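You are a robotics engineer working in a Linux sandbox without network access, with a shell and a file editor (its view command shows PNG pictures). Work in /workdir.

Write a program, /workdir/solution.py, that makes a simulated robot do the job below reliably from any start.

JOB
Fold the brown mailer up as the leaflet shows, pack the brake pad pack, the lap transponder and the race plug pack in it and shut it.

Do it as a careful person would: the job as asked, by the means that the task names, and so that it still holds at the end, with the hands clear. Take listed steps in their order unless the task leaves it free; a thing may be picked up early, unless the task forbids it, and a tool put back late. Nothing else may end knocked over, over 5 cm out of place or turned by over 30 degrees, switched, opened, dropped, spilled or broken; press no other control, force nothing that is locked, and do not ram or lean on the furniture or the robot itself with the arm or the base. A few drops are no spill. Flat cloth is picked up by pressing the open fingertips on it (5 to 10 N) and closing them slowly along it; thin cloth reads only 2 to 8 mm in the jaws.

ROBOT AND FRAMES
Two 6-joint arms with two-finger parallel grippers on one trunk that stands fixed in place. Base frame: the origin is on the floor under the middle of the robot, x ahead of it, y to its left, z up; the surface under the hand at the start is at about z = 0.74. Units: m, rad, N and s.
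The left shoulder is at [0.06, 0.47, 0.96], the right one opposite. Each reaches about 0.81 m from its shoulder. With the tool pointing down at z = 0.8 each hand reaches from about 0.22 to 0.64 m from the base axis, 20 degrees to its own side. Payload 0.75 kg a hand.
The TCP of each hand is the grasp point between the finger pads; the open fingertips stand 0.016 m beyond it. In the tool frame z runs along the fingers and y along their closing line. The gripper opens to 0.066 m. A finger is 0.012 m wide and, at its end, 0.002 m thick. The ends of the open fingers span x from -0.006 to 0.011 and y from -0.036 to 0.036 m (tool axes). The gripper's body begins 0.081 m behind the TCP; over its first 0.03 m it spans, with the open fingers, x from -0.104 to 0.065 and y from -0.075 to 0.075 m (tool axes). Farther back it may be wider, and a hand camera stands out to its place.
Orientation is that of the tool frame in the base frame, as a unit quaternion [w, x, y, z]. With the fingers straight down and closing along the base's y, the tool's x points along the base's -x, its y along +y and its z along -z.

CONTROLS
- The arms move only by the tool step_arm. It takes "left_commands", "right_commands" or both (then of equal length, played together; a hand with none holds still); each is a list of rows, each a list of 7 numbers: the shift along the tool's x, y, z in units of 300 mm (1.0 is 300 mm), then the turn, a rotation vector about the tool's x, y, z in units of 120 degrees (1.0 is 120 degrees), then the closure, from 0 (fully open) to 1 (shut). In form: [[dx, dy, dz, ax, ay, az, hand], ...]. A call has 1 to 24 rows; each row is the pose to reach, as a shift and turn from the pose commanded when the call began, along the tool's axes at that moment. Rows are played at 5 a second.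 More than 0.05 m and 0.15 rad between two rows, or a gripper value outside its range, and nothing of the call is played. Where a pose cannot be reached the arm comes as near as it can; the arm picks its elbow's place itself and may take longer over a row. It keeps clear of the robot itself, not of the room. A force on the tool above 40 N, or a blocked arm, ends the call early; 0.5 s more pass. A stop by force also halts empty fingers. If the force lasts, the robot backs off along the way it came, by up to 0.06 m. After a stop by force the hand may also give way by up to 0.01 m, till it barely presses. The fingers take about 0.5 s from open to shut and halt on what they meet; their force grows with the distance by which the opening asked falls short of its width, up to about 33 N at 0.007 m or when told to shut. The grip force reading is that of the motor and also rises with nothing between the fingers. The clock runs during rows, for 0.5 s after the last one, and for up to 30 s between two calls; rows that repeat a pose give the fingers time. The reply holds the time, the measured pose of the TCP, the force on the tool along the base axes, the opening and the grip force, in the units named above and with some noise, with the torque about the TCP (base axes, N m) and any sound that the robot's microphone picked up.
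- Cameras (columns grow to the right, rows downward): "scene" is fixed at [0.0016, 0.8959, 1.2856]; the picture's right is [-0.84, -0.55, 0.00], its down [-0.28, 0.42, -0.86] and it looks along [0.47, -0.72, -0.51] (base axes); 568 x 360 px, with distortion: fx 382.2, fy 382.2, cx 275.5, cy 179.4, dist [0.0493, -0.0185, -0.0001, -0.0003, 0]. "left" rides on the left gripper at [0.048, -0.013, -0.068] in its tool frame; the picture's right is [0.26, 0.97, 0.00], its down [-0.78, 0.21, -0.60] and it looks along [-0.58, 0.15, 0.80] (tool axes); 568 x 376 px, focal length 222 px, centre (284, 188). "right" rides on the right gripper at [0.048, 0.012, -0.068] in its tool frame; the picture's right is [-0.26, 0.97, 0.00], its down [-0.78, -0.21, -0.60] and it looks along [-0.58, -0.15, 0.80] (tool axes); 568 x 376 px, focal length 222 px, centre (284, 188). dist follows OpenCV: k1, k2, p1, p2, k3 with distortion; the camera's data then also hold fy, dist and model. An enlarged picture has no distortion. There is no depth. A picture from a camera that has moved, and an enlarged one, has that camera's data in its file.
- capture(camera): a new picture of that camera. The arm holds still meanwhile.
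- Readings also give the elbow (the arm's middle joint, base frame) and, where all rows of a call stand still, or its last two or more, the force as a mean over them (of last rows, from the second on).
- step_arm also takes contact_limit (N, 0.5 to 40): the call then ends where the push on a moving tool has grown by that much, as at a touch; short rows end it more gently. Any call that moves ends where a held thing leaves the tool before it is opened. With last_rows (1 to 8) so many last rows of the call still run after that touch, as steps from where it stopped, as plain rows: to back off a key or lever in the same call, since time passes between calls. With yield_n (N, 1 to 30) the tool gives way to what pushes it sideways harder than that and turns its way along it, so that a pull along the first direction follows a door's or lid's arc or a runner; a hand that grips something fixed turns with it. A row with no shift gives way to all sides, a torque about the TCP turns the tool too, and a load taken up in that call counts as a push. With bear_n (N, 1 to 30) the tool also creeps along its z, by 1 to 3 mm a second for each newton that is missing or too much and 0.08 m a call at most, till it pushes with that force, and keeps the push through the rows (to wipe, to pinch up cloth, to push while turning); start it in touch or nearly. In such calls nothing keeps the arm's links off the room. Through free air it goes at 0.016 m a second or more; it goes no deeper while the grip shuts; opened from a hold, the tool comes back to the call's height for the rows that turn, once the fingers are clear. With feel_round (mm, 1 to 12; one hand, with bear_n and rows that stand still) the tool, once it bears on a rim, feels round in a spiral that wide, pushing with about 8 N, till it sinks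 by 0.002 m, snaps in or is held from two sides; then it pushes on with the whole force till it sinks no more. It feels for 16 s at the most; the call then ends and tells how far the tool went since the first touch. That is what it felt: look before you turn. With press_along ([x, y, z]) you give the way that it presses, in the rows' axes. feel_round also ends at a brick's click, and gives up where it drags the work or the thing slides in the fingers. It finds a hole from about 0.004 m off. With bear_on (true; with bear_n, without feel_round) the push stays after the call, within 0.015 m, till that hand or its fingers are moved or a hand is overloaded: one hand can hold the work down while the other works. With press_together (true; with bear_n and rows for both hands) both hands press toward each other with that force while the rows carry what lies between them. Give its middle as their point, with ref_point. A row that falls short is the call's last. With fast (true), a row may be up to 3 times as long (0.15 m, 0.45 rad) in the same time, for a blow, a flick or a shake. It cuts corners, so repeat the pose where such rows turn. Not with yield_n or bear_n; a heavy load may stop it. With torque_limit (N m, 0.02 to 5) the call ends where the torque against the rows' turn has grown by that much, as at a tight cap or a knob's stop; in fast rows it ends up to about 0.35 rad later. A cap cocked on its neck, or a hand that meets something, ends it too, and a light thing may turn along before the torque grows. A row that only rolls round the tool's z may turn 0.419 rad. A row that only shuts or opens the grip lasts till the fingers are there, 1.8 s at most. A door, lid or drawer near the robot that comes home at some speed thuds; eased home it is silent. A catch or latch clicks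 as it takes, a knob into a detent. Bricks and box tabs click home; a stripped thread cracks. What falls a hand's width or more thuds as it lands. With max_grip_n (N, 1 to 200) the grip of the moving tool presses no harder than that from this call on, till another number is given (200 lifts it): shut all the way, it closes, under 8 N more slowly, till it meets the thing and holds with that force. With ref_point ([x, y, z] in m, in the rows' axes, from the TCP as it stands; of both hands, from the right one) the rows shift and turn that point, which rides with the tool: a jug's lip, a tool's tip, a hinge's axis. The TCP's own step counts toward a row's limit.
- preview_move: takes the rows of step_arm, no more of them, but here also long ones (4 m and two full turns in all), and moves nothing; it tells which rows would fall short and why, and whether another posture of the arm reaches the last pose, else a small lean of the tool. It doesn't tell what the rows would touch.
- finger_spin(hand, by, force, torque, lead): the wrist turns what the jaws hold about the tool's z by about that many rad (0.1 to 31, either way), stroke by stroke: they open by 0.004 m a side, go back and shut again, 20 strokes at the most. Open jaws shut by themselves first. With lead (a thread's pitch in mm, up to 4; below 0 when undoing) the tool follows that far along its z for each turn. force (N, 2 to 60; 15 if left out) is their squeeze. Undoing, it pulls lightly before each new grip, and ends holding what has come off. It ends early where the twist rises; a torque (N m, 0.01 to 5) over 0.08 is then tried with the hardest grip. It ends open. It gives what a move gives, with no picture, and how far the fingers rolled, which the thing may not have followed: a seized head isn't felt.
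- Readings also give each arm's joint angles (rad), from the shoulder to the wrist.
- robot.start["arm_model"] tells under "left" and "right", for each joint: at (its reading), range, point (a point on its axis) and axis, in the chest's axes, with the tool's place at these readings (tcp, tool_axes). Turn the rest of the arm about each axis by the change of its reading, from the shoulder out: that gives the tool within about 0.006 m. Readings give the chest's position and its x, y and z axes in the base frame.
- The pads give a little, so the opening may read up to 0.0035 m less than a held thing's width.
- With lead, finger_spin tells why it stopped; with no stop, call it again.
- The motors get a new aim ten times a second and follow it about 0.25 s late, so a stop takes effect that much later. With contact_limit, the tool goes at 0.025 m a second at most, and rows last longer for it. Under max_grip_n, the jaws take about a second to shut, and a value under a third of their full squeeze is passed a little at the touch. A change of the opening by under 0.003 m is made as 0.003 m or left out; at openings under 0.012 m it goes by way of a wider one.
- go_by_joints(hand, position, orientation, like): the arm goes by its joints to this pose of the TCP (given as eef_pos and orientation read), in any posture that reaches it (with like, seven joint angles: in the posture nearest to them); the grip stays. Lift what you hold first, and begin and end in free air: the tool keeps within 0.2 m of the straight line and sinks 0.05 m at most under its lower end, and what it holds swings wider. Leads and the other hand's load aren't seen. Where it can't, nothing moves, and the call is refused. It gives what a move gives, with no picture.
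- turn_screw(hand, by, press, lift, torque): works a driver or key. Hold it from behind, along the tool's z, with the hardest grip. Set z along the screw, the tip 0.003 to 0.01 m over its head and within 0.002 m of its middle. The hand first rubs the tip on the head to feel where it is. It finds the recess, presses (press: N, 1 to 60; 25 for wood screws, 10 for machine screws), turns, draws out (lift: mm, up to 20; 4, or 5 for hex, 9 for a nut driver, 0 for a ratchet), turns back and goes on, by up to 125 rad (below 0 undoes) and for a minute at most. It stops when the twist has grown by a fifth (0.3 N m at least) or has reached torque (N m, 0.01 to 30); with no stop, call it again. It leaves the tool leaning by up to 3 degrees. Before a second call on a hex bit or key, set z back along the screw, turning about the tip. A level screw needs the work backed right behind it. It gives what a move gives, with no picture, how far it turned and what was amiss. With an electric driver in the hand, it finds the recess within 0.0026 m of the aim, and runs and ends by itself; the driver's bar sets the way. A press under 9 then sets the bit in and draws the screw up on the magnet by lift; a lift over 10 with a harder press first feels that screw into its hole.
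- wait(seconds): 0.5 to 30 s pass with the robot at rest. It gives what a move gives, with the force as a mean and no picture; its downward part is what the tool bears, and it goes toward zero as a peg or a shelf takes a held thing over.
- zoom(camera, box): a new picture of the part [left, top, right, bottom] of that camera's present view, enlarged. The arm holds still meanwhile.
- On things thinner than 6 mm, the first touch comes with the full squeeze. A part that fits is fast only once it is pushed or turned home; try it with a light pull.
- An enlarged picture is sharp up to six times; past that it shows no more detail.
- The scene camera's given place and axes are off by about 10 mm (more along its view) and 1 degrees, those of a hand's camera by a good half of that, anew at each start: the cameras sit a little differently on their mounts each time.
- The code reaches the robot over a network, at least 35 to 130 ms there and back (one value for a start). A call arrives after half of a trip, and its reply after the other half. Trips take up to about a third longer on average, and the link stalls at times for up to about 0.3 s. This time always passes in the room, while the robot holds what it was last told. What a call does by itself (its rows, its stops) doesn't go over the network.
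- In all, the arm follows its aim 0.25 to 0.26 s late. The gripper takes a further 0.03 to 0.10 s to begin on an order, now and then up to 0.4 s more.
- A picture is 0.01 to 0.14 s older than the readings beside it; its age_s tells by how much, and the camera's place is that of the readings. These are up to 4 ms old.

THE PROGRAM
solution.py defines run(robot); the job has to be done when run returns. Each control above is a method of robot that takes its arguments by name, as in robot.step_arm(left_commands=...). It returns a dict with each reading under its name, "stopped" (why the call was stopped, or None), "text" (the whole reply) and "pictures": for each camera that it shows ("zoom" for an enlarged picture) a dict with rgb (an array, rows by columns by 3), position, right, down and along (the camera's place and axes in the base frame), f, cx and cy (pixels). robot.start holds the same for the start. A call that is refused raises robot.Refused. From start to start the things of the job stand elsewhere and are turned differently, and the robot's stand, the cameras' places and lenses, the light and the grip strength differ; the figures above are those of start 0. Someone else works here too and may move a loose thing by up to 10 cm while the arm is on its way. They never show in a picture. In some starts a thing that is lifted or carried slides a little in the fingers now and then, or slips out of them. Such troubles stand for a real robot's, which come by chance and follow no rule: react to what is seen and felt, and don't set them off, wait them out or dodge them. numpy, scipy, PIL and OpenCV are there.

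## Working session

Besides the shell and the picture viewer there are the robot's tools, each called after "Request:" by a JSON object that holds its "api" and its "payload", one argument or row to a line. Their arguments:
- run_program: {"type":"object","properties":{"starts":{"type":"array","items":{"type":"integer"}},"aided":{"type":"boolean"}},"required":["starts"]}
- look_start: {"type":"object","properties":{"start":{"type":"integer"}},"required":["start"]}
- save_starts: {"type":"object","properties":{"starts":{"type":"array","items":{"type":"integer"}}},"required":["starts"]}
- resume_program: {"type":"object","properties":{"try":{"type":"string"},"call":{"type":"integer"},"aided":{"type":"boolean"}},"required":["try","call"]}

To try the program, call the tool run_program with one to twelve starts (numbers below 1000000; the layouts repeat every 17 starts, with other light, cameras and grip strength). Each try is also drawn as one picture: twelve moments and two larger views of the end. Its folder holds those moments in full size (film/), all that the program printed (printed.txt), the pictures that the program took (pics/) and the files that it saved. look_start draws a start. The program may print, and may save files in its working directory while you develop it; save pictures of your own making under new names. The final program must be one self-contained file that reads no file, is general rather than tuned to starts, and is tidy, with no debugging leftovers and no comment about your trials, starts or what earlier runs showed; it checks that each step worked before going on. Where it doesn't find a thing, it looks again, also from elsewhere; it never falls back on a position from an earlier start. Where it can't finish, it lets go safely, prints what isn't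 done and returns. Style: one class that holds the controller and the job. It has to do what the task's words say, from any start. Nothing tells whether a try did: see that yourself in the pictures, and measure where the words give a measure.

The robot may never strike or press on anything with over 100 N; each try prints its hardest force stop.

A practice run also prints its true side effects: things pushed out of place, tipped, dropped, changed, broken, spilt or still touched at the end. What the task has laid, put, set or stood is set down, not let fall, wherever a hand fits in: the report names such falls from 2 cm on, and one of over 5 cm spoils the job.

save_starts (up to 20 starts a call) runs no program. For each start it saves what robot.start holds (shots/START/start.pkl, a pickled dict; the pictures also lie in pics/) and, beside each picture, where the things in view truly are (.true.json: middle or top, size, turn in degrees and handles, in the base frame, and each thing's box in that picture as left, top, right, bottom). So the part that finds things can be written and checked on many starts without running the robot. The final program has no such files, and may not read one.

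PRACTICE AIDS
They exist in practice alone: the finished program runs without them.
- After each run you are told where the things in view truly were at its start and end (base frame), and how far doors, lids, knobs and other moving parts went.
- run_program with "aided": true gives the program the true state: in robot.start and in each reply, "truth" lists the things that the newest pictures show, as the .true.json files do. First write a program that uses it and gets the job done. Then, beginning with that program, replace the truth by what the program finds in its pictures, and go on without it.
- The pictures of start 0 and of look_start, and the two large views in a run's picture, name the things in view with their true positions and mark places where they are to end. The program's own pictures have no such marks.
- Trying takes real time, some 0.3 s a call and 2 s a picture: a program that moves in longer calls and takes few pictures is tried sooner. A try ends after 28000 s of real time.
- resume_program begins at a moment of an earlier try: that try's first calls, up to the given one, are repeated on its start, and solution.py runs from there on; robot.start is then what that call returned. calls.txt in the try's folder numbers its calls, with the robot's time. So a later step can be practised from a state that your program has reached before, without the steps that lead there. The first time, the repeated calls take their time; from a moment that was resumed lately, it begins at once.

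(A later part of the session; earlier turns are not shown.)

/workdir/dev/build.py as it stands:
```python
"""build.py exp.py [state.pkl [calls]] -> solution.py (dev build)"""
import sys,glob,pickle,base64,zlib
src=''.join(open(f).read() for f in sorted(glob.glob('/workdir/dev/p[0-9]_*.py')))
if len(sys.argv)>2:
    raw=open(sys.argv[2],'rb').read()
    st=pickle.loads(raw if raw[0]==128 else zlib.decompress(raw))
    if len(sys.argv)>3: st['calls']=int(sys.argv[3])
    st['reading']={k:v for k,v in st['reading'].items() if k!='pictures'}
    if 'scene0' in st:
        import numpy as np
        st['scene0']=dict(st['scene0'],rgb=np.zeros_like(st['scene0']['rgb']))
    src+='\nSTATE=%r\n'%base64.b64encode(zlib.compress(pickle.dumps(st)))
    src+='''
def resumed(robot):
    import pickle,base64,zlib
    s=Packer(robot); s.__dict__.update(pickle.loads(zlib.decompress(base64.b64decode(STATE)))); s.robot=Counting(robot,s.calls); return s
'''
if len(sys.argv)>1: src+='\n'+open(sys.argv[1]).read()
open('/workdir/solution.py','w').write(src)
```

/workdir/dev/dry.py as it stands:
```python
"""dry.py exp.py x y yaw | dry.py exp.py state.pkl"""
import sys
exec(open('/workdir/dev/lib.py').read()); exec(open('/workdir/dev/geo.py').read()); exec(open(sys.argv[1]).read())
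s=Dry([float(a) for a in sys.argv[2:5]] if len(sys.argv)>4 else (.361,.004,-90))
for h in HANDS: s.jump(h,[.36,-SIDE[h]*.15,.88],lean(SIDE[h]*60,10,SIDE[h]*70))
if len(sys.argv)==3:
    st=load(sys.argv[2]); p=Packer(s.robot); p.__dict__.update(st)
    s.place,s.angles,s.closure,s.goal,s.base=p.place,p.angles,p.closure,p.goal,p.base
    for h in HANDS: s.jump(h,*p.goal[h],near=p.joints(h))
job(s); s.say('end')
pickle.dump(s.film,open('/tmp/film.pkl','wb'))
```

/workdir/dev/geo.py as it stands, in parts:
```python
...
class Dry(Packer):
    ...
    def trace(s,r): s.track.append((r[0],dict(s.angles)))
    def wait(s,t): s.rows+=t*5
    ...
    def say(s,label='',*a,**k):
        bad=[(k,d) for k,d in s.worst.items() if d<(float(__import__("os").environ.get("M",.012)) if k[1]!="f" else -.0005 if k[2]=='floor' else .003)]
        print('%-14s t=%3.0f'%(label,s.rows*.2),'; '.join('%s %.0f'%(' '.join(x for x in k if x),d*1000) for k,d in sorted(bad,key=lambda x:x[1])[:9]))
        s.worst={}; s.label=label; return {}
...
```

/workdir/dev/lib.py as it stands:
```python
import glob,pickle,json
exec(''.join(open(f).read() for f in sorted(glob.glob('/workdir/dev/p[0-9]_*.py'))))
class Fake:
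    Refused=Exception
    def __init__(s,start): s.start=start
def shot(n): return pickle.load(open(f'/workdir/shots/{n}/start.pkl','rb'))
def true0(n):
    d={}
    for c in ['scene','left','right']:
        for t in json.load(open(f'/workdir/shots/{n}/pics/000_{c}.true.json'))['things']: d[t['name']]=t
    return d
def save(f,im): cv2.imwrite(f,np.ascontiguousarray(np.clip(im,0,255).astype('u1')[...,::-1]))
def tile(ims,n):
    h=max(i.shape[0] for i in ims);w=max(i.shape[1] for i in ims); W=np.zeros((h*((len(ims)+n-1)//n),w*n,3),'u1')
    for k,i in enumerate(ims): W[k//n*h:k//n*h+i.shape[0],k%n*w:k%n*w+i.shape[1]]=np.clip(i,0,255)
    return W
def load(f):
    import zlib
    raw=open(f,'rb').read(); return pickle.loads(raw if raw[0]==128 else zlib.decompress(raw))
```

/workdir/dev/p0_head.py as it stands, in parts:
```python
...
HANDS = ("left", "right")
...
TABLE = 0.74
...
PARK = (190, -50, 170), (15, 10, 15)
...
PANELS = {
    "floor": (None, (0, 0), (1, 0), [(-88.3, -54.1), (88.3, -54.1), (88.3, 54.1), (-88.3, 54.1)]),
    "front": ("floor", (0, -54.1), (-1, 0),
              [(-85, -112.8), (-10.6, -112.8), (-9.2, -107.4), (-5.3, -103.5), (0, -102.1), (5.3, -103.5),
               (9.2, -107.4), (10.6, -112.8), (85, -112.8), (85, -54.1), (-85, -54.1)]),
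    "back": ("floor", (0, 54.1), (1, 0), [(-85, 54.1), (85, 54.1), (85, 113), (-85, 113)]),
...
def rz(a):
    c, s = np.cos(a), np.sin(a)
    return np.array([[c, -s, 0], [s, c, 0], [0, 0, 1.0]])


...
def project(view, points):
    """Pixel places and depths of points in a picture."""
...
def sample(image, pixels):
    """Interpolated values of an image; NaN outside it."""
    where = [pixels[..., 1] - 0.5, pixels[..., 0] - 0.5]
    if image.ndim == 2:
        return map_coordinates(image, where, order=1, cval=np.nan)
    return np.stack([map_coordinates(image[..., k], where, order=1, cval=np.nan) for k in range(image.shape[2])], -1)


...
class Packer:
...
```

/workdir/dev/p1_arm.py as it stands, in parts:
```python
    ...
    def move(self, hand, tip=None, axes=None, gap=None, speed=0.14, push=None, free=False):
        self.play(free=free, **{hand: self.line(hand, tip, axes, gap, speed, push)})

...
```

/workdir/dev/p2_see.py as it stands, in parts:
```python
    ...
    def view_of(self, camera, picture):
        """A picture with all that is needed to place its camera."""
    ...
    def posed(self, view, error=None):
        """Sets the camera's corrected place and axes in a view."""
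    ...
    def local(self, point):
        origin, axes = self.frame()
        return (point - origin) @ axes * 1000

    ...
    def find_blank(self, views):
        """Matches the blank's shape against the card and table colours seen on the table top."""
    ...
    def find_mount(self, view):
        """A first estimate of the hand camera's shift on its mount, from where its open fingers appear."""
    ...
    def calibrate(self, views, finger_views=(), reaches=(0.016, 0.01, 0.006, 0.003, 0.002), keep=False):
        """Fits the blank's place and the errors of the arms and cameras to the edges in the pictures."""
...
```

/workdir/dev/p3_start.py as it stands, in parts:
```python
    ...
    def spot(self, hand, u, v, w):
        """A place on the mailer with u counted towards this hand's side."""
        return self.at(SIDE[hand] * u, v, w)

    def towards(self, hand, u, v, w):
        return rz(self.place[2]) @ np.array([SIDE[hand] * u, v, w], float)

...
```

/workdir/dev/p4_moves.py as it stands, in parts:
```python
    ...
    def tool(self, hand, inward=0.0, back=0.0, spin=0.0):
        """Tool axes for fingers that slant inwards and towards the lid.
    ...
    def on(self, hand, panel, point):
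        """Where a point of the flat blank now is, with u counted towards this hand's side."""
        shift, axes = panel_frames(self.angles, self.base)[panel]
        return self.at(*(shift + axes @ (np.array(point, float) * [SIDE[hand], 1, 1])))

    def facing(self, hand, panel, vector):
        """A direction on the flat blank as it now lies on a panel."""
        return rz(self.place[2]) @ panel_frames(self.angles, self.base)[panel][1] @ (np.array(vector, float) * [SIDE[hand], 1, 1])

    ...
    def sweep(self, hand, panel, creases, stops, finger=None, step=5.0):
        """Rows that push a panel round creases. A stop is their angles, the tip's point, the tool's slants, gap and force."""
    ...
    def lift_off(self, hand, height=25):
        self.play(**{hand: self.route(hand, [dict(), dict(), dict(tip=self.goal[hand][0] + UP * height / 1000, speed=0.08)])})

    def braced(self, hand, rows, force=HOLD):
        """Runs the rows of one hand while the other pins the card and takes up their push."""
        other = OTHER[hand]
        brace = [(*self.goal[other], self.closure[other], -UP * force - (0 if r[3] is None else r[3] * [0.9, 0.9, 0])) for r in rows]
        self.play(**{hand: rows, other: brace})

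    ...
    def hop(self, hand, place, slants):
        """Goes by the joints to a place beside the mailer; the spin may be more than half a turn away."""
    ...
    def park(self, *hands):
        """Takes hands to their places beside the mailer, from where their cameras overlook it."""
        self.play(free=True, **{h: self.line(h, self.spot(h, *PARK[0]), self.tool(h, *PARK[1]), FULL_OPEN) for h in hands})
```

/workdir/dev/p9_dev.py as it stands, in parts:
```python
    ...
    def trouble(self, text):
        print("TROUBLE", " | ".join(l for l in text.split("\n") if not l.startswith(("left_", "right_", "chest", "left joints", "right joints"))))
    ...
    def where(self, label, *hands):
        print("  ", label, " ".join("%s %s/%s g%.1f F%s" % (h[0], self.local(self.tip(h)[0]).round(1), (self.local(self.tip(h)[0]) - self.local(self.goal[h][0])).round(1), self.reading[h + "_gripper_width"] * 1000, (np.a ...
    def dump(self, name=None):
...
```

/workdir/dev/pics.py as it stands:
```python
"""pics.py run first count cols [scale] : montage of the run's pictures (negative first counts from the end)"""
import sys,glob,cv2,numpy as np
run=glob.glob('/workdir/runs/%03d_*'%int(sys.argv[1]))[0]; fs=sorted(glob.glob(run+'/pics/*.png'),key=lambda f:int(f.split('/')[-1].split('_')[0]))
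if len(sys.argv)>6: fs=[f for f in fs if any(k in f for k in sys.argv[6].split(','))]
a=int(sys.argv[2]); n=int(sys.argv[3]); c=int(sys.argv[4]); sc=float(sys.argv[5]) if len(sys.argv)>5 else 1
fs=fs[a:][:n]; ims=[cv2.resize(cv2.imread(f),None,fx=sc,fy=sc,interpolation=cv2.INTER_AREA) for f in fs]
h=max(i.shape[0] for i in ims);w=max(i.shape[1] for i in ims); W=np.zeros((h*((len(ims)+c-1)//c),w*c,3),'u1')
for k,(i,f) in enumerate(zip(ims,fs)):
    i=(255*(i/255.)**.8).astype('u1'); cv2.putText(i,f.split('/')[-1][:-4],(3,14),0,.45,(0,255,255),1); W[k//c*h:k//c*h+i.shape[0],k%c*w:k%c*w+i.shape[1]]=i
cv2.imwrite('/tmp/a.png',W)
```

```bash
cd /workdir && cat > dev/e16.py <<'EOF'
L,R='left','right'
def roof(s,h,stops):
    rows=[]
    for a,b in zip(stops[:1]+stops,stops):
        for lid,tuck,off,force in np.linspace(a,b,int(np.abs(np.subtract(a,b))@[1/2.5,1/5,.3,0])+2)[1:]:
            s.angles.update(lid=lid,tuck=tuck)
            A,B=s.on(h,'lid',(12,190,-off)),s.on(h,'tuck',(12,256,0)); d=s.local(A)-s.local(B)
            axes=s.tool(h,22,np.degrees(np.arctan2(d[2],d[1])),0)
            rows.append(((A+B)/2-axes[:,0]*.005,axes,max(1-np.linalg.norm(d)/66,0),s.facing(h,'tuck',(0,0,force)))); s.trace(rows[-1])
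    return rows,np.degrees(np.arctan2(d[2],d[1])),np.linalg.norm(d)/1000
def job(s):
    b=s.towards(R,0,1,0); T=(22,5,0); P=(12,203); a=s.angles['lid']; t=s.angles['tuck']
    st=[(50,P,T,.066,2.5),(62,P,(22,0,0),.066,3)]
    s.braced(R,s.sweep(R,'lid','lid',st,b,3),22)
    s.braced(R,s.sweep(R,'lid','lid',[st[-1],(33,P,(22,-14,0),.066,0),(30,(12,190),(22,-22,0),.066,0)],b,5),22); s.say('back',cams=(L,R))
    st=[(35,45,5,0),(38,70,5,2),(41,90,5,3),(44,118,4,4.5),(50,116,0,4.5),(60,112,0,4),(68,106,0,3)]
    s.braced(R,roof(s,R,st[:2])[0],22); s.say('70',cams=(L,R))
    s.braced(R,roof(s,R,st[1:4])[0],22); s.say('roof',cams=(L,R))
    s.braced(R,roof(s,R,st[3:6])[0],22); s.say('60',cams=(L,R))
    rows,back,gap=roof(s,R,st[5:]); s.braced(R,rows,22); s.say('68',cams=(L,R))
    P=(12,190); st=[(68,P,(22,back,0),gap,2),(68,P,(22,back,0),.054,2),(70,P,(25,0,0),.054,2),(80,P,(28,-8,0),.054,3),(91,P,(28,-8,0),.054,6)]
    s.angles['tuck']=95
    s.braced(R,s.sweep(R,'lid','lid',st,b,2.5),22); s.wait(4); s.trouble(s.reading['text']); s.say('pressed',cams=(L,R))
    s.lift_off(R,50); s.lift_off(L,30); s.park(R); s.move(L,s.spot(L,200,-10,130)); s.hop(L,*PARK); s.wait(10); s.say('shut',cams=('scene',L,R))
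def run(robot):
    s=resumed(robot); job(s)
EOF
python3 dev/dry.py dev/e16.py runs/044_start5/s401.pkl 2>&1 | grep -v TROUBLE | sed 's/l f left \(outer\|top\|inner\|wing\) -\?[0-9];\?//g'; python3 dev/build.py dev/e16.py runs/044_start5/s401.pkl
```

```text
back           t=  4 r f tuck -2;   r f lid 0; 
70             t=  6   r f tuck 1; 
roof           t=  9   r f tuck 1;  r f lid 3
60             t= 12   r f lid 1; r f tuck 1; 
68             t= 14 r f front -1;   r f lid 1; r f tuck 1; 
pressed        t= 22 r f front -3; r f tuck -2;   r f lid 0;  l f lid 3; r q4 11
shut           t= 39   r f lid 1
end            t= 39 
```

```bash
cd /workdir && sed -i 's/(12,190/(4,190/g; s/(12,256/(4,256/; s/(68,106/(67,106/; s/(68,P/(67,P/g; s/.054/.058/g' dev/e16.py && python3 dev/dry.py dev/e16.py runs/044_start5/s401.pkl 2>&1 | grep -v TROUBLE | sed 's/l f left \(outer\|top\|inner\|wing\) -\?[0-9];\?//g'; python3 dev/build.py dev/e16.py runs/044_start5/s401.pkl
```

```text
back           t=  4 r f tuck -2;   r f lid 0; 
70             t=  6   r f tuck 1; 
roof           t=  9   r f tuck 1;  r f lid 3
60             t= 12   r f lid 1; r f tuck 1; 
68             t= 14   r f lid 1; r f tuck 1;  r f front 3
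pressed        t= 22 r f tuck -3; r f front -1; r f lid -0;    l f lid 3; r q4 12
shut           t= 39   r f lid -0
end            t= 39 
```

Request:
{"api": "resume_program", "payload": {
  "try": "044_start5",
  "call": 401,
  "aided": true
}}

```text
start 5: the program ran to its end; ended at 676 s after 29 calls; force stops 0; side effects: none; picture: runs/045_start5/film.png
truly, at the start (base frame, m): brown mailer middle [0.361, 0.004, 0.741], turned -90.0 degrees; brake pad pack middle [0.498, 0.306, 0.748], turned 74.0 degrees; brown mailer inside top [0.365, 0.004, 0.743], turned -90.0 degrees; lap transponder middle [0.56, -0.348, 0.749], turned 84.0 degrees; race plug pack middle [0.412, -0.36, 0.751], turned 53.0 degrees; brown mailer left outer wall middle [0.362, 0.122, 0.741], turned to -0.0 degrees (shut 90.0, open 0.0); brown mailer left front ear middle [0.28, 0.113, 0.741], turned to -0.0 degrees (shut 90.0, open 0.0); brown mailer front wall middle [0.278, 0.005, 0.741], turned to 0.0 degrees (shut 90.0, open 0.0); brown mailer left wall top middle [0.363, 0.155, 0.741], turned to 0.0 degrees (shut 90.0, open 0.0); brown mailer left back ear middle [0.444, 0.112, 0.741], turned to 0.0 degrees (shut 90.0, open 0.0); brown mailer back wall middle [0.445, 0.003, 0.741], turned to -0.0 degrees (shut 90.0, open 0.0); brown mailer left inner wall middle [0.363, 0.187, 0.741], turned to 0.0 degrees (shut 90.0, open 0.0); brown mailer right outer wall middle [0.361, -0.114, 0.741], turned to -0.0 degrees (shut 90.0, open 0.0); brown mailer right front ear middle [0.279, -0.104, 0.741], turned to -0.0 degrees (shut 90.0, open 0.0); brown mailer left lid wing middle [0.528, 0.101, 0.741], turned to 0.0 degrees (shut 90.0, open 0.0); brown mailer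 lid middle [0.527, 0.003, 0.741], turned to -0.0 degrees (shut 90.0, open 0.0)
truly, at the end (base frame, m): brown mailer middle [0.374, 0.001, 0.741], turned -86.0 degrees; brake pad pack middle [0.38, 0.046, 0.751], turned -6.0 degrees; lap transponder middle [0.378, -0.049, 0.752], turned -169.0 degrees; race plug pack middle [0.372, -0.006, 0.754], turned -177.0 degrees; brown mailer left lid wing middle [0.367, 0.077, 0.814], turned to 90.4 degrees (shut 90.0, open 0.0); brown mailer left wall top middle [0.369, 0.086, 0.801], turned to 80.2 degrees (shut 90.0, open 0.0); brown mailer right lid wing middle [0.377, -0.077, 0.814], turned to 88.0 degrees (shut 90.0, open 0.0); brown mailer right wall top middle [0.38, -0.084, 0.801], turned to 80.3 degrees (shut 90.0, open 0.0); brown mailer left outer wall middle [0.369, 0.089, 0.771], turned to 89.6 degrees (shut 90.0, open 0.0); brown mailer left inner wall middle [0.369, 0.082, 0.773], turned to 99.0 degrees (shut 90.0, open 0.0); brown mailer right outer wall middle [0.38, -0.088, 0.771], turned to 89.6 degrees (shut 90.0, open 0.0); brown mailer right inner wall middle [0.379, -0.081, 0.773], turned to 98.9 degrees (shut 90.0, open 0.0); brown mailer tuck flap middle [0.318, -0.003, 0.855], turned to 52.9 degrees (shut 90.0, open 0.0); brown mailer lid middle [0.385, 0.001, 0.831], turned to 52.7 degrees (shut 90.0, open 0.0); brown mailer front wall middle [0.321, -0.003, 0.771], turned to 90.7 degrees (shut 90.0, open 0.0); brown mailer back wall middle [0.428, 0.004, 0.771], turned to 91.1 degrees (shut 90.0, open 0.0)
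truly, parts that move: brown mailer left outer wall turns from 90 (shut) to 0 (open) degrees: -0 at the start, -0 to 90.4 on the way, 89.6 at the end; brown mailer left front ear turns from 90 (shut) to 0 (open) degrees: -0 at the start, -0 to -0 on the way, -0 at the end; brown mailer front wall turns from 90 (shut) to 0 (open) degrees: 0 at the start, 0 to 91.3 on the way, 90.7 at the end; brown mailer left wall top turns from 90 (shut) to 0 (open) degrees: 0 at the start, 0 to 80.2 on the way, 80.2 at the end; brown mailer left back ear turns from 90 (shut) to 0 (open) degrees: 0 at the start, 0 to 0 on the way, 0 at the end; brown mailer back wall turns from 90 (shut) to 0 (open) degrees: -0 at the start, -0 to 91.3 on the way, 91.1 at the end; brown mailer left inner wall turns from 90 (shut) to 0 (open) degrees: 0 at the start, 0 to 99 on the way, 99 at the end; brown mailer right outer wall turns from 90 (shut) to 0 (open) degrees: -0 at the start, -0 to 89.6 on the way, 89.6 at the end
[back t=634 #405] lid=31.6 | M [1. 2. 1.] -0.7 t0 | l [-87.8 -21.5  61.5]/[-1.8  0.1 -2.6] r [  6.2 -13.3 141.2]/[ 2.2 -0.2  0.6]
[70 t=637 #408] lid=39.6 TF=68.7 | M [1. 2. 1.] -0.7 t0 | l [-87.2 -21.8  61.4]/[-1.2 -0.2 -2.7] r [  0.5 -18.4 125.9]/[ 1.2 -0.4 -4.1]
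[roof t=641 #411] BW=89.7 lid=43.3 TF=115.7 | M [1. 2. 1.] -0.7 t0 | l [-87.3 -22.1  61.3]/[-1.3 -0.5 -2.8] r [  1.1 -10.9 111. ]/[1.7 4.  0.4]
[60 t=644 #414] BW=90.5 lid=57.8 | M [1. 2. 1.] -0.7 t0 | l [-87.3 -22.2  61.3]/[-1.3 -0.6 -2.8] r [  2.8 -22.2  90.7]/[3.4 6.8 2.3]
[68 t=646 #417] lid=63.9 RLW=88.3 TF=109.6 | M [1. 2. 1.] -0.7 t0 | l [-87.6 -22.   61.3]/[-1.6 -0.4 -2.8] r [  2.9 -27.   80.5]/[3.6 6.6 2.2]
TROUBLE time: 655.8
[pressed t=656 #421] BW=91.3 FW=91.3 lid=86.7 RLW=88.9 TF=42.3 | M [1. 1. 1.] -0.7 t0 | l [-87.7 -21.7  61.2]/[-1.7 -0.  -2.9] r [  5.4 -50.   70.2]/[1.4 1.9 3.6]
[shut t=676 #430] lid=52.7 RLW=88.0 TF=52.9 | M [1. 1. 1.] -0.7 t0 |
```

```bash
cd /workdir && cat > dev/e16.py <<'EOF'
L,R='left','right'
def roof(s,h,stops):
    rows=[]
    for a,b in zip(stops[:1]+stops,stops):
        for lid,tuck,off,r,fa,fb in np.linspace(a,b,int(np.abs(np.subtract(a,b))@[1/2.5,1/6,.3,0,0,0])+2)[1:]:
            s.angles.update(lid=lid,tuck=tuck)
            A,B=s.on(h,'lid',(8,190,-off)),s.on(h,'tuck',(8,217.3+r,0)); d=s.local(A)-s.local(B)
            axes=s.tool(h,22,np.degrees(np.arctan2(d[2],d[1])),0)
            rows.append(((A+B)/2-axes[:,0]*.005,axes,max(1-np.linalg.norm(d)/66,0),s.facing(h,'tuck',(0,0,fb))+s.facing(h,'lid',(0,0,fa)))); s.trace(rows[-1])
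    return rows
def job(s):
    st=[(38,70,5,39,0,1.5),(41,90,5,39,0,2),(44,116,4,39,0,3),(50,114,0,39,.5,2.8),(62,110,0,39,2,2.3),(70,102,0,30,4,1.5),(78,90,0,19,4,0),(80,20,0,22,4,0),(91,-15,0,22,6,0)]
    s.braced(R,roof(s,R,st[:5]),22); s.say('62',cams=(L,))
    s.braced(R,roof(s,R,st[4:6]),22); s.say('70',cams=(L,))
    s.braced(R,roof(s,R,st[5:7]),22); s.say('78',cams=(L,R))
    s.braced(R,roof(s,R,st[6:]),22); s.wait(4); s.trouble(s.reading['text']); s.say('pressed',cams=(L,R)); s.angles['tuck']=90
    s.lift_off(R,50); s.lift_off(L,30); s.park(R); s.move(L,s.spot(L,200,-10,130)); s.hop(L,*PARK); s.wait(20); s.say('shut',cams=('scene',L,R))
def run(robot):
    s=resumed(robot); job(s)
EOF
python3 dev/dry.py dev/e16.py runs/045_start5/s408.pkl 2>&1 | grep -v TROUBLE | sed 's/l f left \(outer\|top\|inner\|wing\) -\?[0-9];\?//g'; python3 dev/build.py dev/e16.py runs/045_start5/s408.pkl
```

```text
62             t=  5   r f tuck 0; r f lid 1; 
70             t=  7 r f tuck -0;   r f lid 1; 
78             t=  8 r f tuck -0;   r f lid 1; r f front 3; 
pressed        t= 18 r f tuck -0; r f lid -0;    l f lid 3; r f front 3
shut           t= 44 r f lid -0;   r f tuck 0
end            t= 44 
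```

Request:
{"api": "resume_program", "payload": {
  "try": "045_start5",
  "call": 408,
  "aided": true
}}

```text
start 5: the program ran to its end; ended at 688 s after 21 calls; force stops 0; side effects: none; picture: runs/046_start5/film.png
truly, at the start (base frame, m): brown mailer middle [0.361, 0.004, 0.741], turned -90.0 degrees; brake pad pack middle [0.498, 0.306, 0.748], turned 74.0 degrees; brown mailer inside top [0.365, 0.004, 0.743], turned -90.0 degrees; lap transponder middle [0.56, -0.348, 0.749], turned 84.0 degrees; race plug pack middle [0.412, -0.36, 0.751], turned 53.0 degrees; brown mailer left outer wall middle [0.362, 0.122, 0.741], turned to -0.0 degrees (shut 90.0, open 0.0); brown mailer left front ear middle [0.28, 0.113, 0.741], turned to -0.0 degrees (shut 90.0, open 0.0); brown mailer front wall middle [0.278, 0.005, 0.741], turned to 0.0 degrees (shut 90.0, open 0.0); brown mailer left wall top middle [0.363, 0.155, 0.741], turned to 0.0 degrees (shut 90.0, open 0.0); brown mailer left back ear middle [0.444, 0.112, 0.741], turned to 0.0 degrees (shut 90.0, open 0.0); brown mailer back wall middle [0.445, 0.003, 0.741], turned to -0.0 degrees (shut 90.0, open 0.0); brown mailer left inner wall middle [0.363, 0.187, 0.741], turned to 0.0 degrees (shut 90.0, open 0.0); brown mailer right outer wall middle [0.361, -0.114, 0.741], turned to -0.0 degrees (shut 90.0, open 0.0); brown mailer right front ear middle [0.279, -0.104, 0.741], turned to -0.0 degrees (shut 90.0, open 0.0); brown mailer left lid wing middle [0.528, 0.101, 0.741], turned to 0.0 degrees (shut 90.0, open 0.0); brown mailer lid middle [0.527, 0.003, 0.741], turned to -0.0 degrees (shut 90.0, open 0.0)
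truly, at the end (base frame, m): brown mailer middle [0.375, 0.001, 0.741], turned -86.0 degrees; brown mailer left wall top middle [0.369, 0.086, 0.801], turned to 80.2 degrees (shut 90.0, open 0.0); brown mailer right wall top middle [0.38, -0.084, 0.801], turned to 80.3 degrees (shut 90.0, open 0.0); brown mailer left outer wall middle [0.369, 0.089, 0.771], turned to 89.6 degrees (shut 90.0, open 0.0); brown mailer left lid wing middle [0.371, 0.078, 0.777], turned to 90.4 degrees (shut 90.0, open 0.0); brown mailer left inner wall middle [0.369, 0.082, 0.773], turned to 99.0 degrees (shut 90.0, open 0.0); brown mailer right outer wall middle [0.38, -0.087, 0.771], turned to 89.6 degrees (shut 90.0, open 0.0); brown mailer right lid wing middle [0.38, -0.076, 0.777], turned to 89.0 degrees (shut 90.0, open 0.0); brown mailer right inner wall middle [0.38, -0.08, 0.773], turned to 98.9 degrees (shut 90.0, open 0.0); brown mailer lid middle [0.375, 0.001, 0.798], turned to 91.4 degrees (shut 90.0, open 0.0); brown mailer front wall middle [0.32, -0.003, 0.771], turned to 89.3 degrees (shut 90.0, open 0.0); brown mailer tuck flap middle [0.323, -0.002, 0.77], turned to 88.2 degrees (shut 90.0, open 0.0); brown mailer back wall middle [0.428, 0.004, 0.771], turned to 91.1 degrees (shut 90.0, open 0.0)
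truly, parts that move: brown mailer left outer wall turns from 90 (shut) to 0 (open) degrees: -0 at the start, -0 to 90.4 on the way, 89.6 at the end; brown mailer left front ear turns from 90 (shut) to 0 (open) degrees: -0 at the start, -0 to -0 on the way, -0 at the end; brown mailer front wall turns from 90 (shut) to 0 (open) degrees: 0 at the start, 0 to 90 on the way, 89.3 at the end; brown mailer left wall top turns from 90 (shut) to 0 (open) degrees: 0 at the start, 0 to 80.2 on the way, 80.2 at the end; brown mailer left back ear turns from 90 (shut) to 0 (open) degrees: 0 at the start, 0 to 0 on the way, 0 at the end; brown mailer back wall turns from 90 (shut) to 0 (open) degrees: -0 at the start, -0 to 91.3 on the way, 91.1 at the end; brown mailer left inner wall turns from 90 (shut) to 0 (open) degrees: 0 at the start, 0 to 99 on the way, 99 at the end; brown mailer right outer wall turns from 90 (shut) to 0 (open) degrees: -0 at the start, -0 to 89.6 on the way, 89.6 at the end
[62 t=642 #410] lid=63.2 RLW=88.3 TF=105.9 | l [-87.9 -21.9  61.4]/[-1.9 -0.3 -2.7] r [  4.1 -30.2  83.8]/[ 0.7  0.3 -1.6]
[70 t=644 #412] FW=89.2 lid=69.8 TF=103.2 | l [-87.9 -21.9  61.5]/[-1.8 -0.3 -2.6] r [  4.2 -33.7  77.6]/[ 0.9  1.2 -0.8]
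[78 t=647 #415] lid=78.8 TF=98.9 | l [-87.8 -21.8  61.4]/[-1.8 -0.1 -2.7] r [  4.6 -38.2  69.9]/[ 1.3 -0.1 -2.2]
TROUBLE time: 658.3
[pressed t=658 #420] lid=91.4 RLW=89.0 TF=88.2 | l [-87.4 -21.8  61.3]/[-1.4 -0.2 -2.8] r [  4.6 -47.5  61.6]/[ 1.3 -0.4 -2.7]
[shut t=688 #429]  | M [1. 2. 1.] -0.7 t0 |
```

```bash
cd /workdir
python3 dev/pics.py 46 -3 3 3 0.9
```

```text
(no output)
```

View /tmp/a.png

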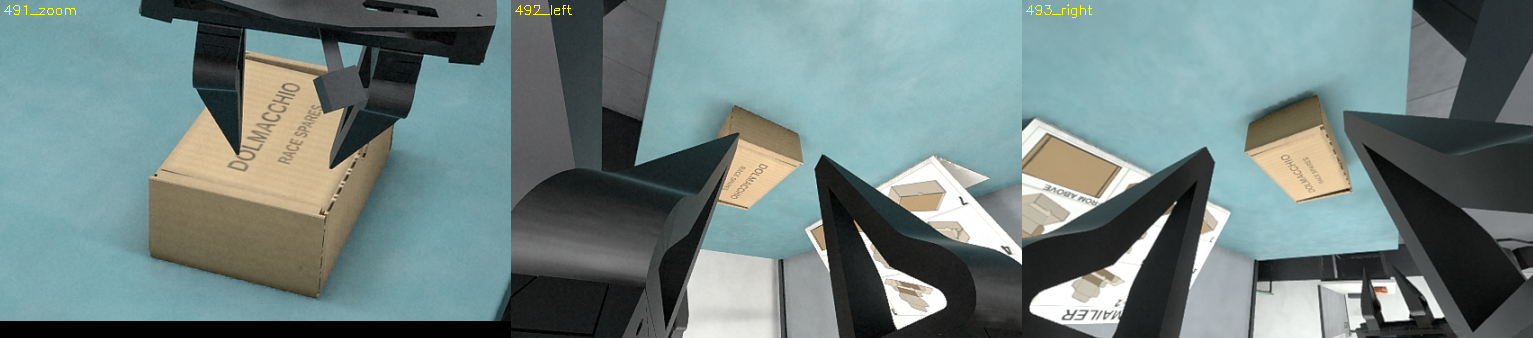

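```bash
cd /workdir && cat > /tmp/t2.py <<'EOF'
exec(open('/workdir/dev/lib.py').read())
ims=[]
for n in (0,1,2,3,4,6,7,8,10,11,14,15,16,9,12,13):
    p=shot(n)['pictures']['scene']['rgb'][60:360,0:480].copy(); p=cv2.resize(p,None,fx=.75,fy=.75,interpolation=cv2.INTER_AREA)
    cv2.putText(p,str(n),(3,16),0,.6,(255,255,0),2); ims.append(p)
save('/tmp/a.png',tile(ims,4))
EOF
python3 /tmp/t2.py
```

```text
(no output)
```

View /tmp/a.png

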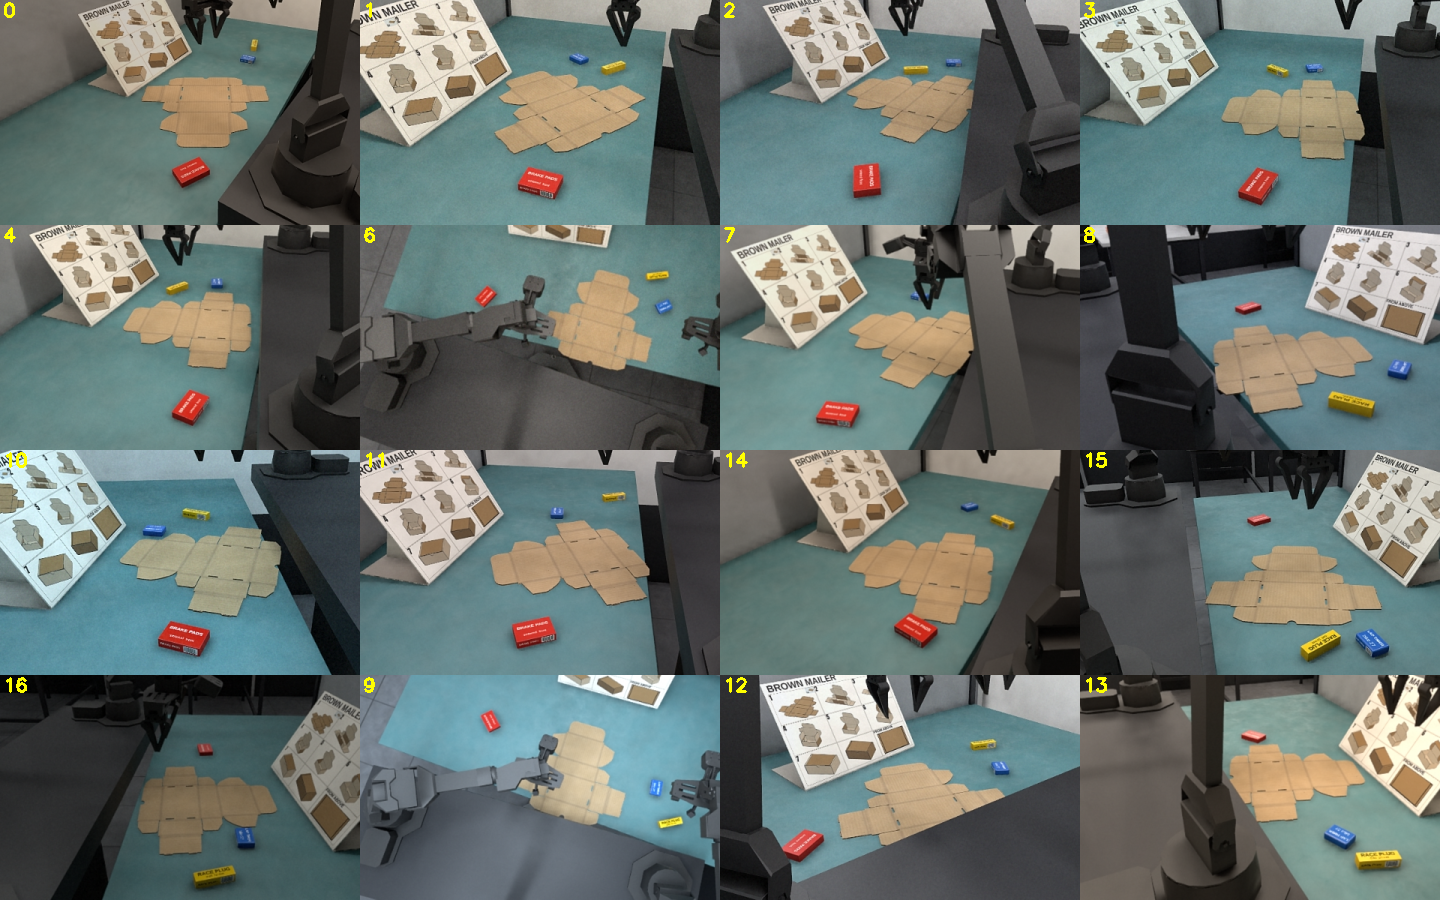

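```bash
cd /workdir && cat > /tmp/t2.py <<'EOF'
exec(open('/workdir/dev/lib.py').read())
ims=[]; cell=.0035
xs,ys=np.arange(.95,.1,-cell),np.arange(.6,-.6,-cell)
grid=np.stack([*np.meshgrid(xs,ys,indexing='ij'),np.full((len(xs),len(ys)),TABLE)],-1)
def px(p): return np.c_[(.6-p[:,1])/cell,(.95-p[:,0])/cell].round().astype('i4')
S={}
for n in (0,1,2,3,4,6,7,8,10,11,14,15,16,9,12,13):
    s=Packer(Fake(shot(n))); st=s.robot.start['pictures']
    V=[s.view_of(c,st[c]) for c in ('scene',*HANDS)]
    for v in V[1:]: s.find_mount(v); s.posed(v)
    sc,s.place=s.find_blank(V); s.calibrate(V,V[1:]); t=true0(n)['brown mailer']
    print(n,round(sc,2),((s.place[:2]-t['centre'][:2])*1000).round(0),round(np.degrees(s.place[2])-t['yaw'],1),V[0]['at'].round(2),end=' | ')
    p,d=project(V[0],grid); im=np.ascontiguousarray(np.nan_to_num(sample(V[0]['image'],p)).astype('u1'))
    for _,_,_,o in PANELS.values(): cv2.polylines(im,[px(np.array(o)@rz(-np.pi/2)[:2,:2].T/1000+[.39,0])],True,(255,255,0),1)
    for x in (.2,.7,.8): cv2.polylines(im,[px(np.array([[x,-.6],[x,.6]]))],False,(255,0,255),1)
    cv2.putText(im,str(n),(3,16),0,.6,(255,255,0),2); ims.append(im)
save('/tmp/a.png',tile(ims,4))
EOF
time python3 /tmp/t2.py
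```

```text
0 0.82 [-6.  6.] -0.7 [0.   0.9  1.27] | 1 0.71 [ 0. -1.] 0.4 [0.35 0.63 1.23] | 2 0.81 [-1. -1.] -0.7 [0.16 0.78 1.18] | 3 0.86 [-0.  0.] -0.3 [0.27 0.68 1.2 ] | 4 0.9 [ 5. -2.] 0.1 [0.2  0.89 1.28] | 6 0.84 [3. 1.] -0.9 [ 0.24 -0.07  1.81] | 7 0.69 [-5. -1.] -0.2 [0.09 0.68 1.26] | 8 0.81 [4. 5.] -0.3 [ 0.01 -0.78  1.16] | 10 0.84 [ 6. -2.] 0.2 [0.4  0.78 1.17] | 11 0.85 [7. 2.] -0.1 [0.3  0.83 1.22] | 14 0.75 [ 2. -1.] -0.4 [0.1  0.77 1.22] | 15 0.83 [-5. -1.] 0.0 [ 0.18 -0.8   1.23] | 16 0.75 [-3.  2.] -0.2 [ 0.43 -0.73  1.27] | 9 0.85 [1. 0.] 0.5 [ 0.21 -0.09  1.88] | 12 0.74 [4. 5.] -0.9 [-0.27  0.48  1.22] | 13 0.65 [ 1. -1.] 0.2 [-0.01 -0.81  1.23] | 
real	0m9.303s
user	0m9.119s
sys	0m0.372s
```

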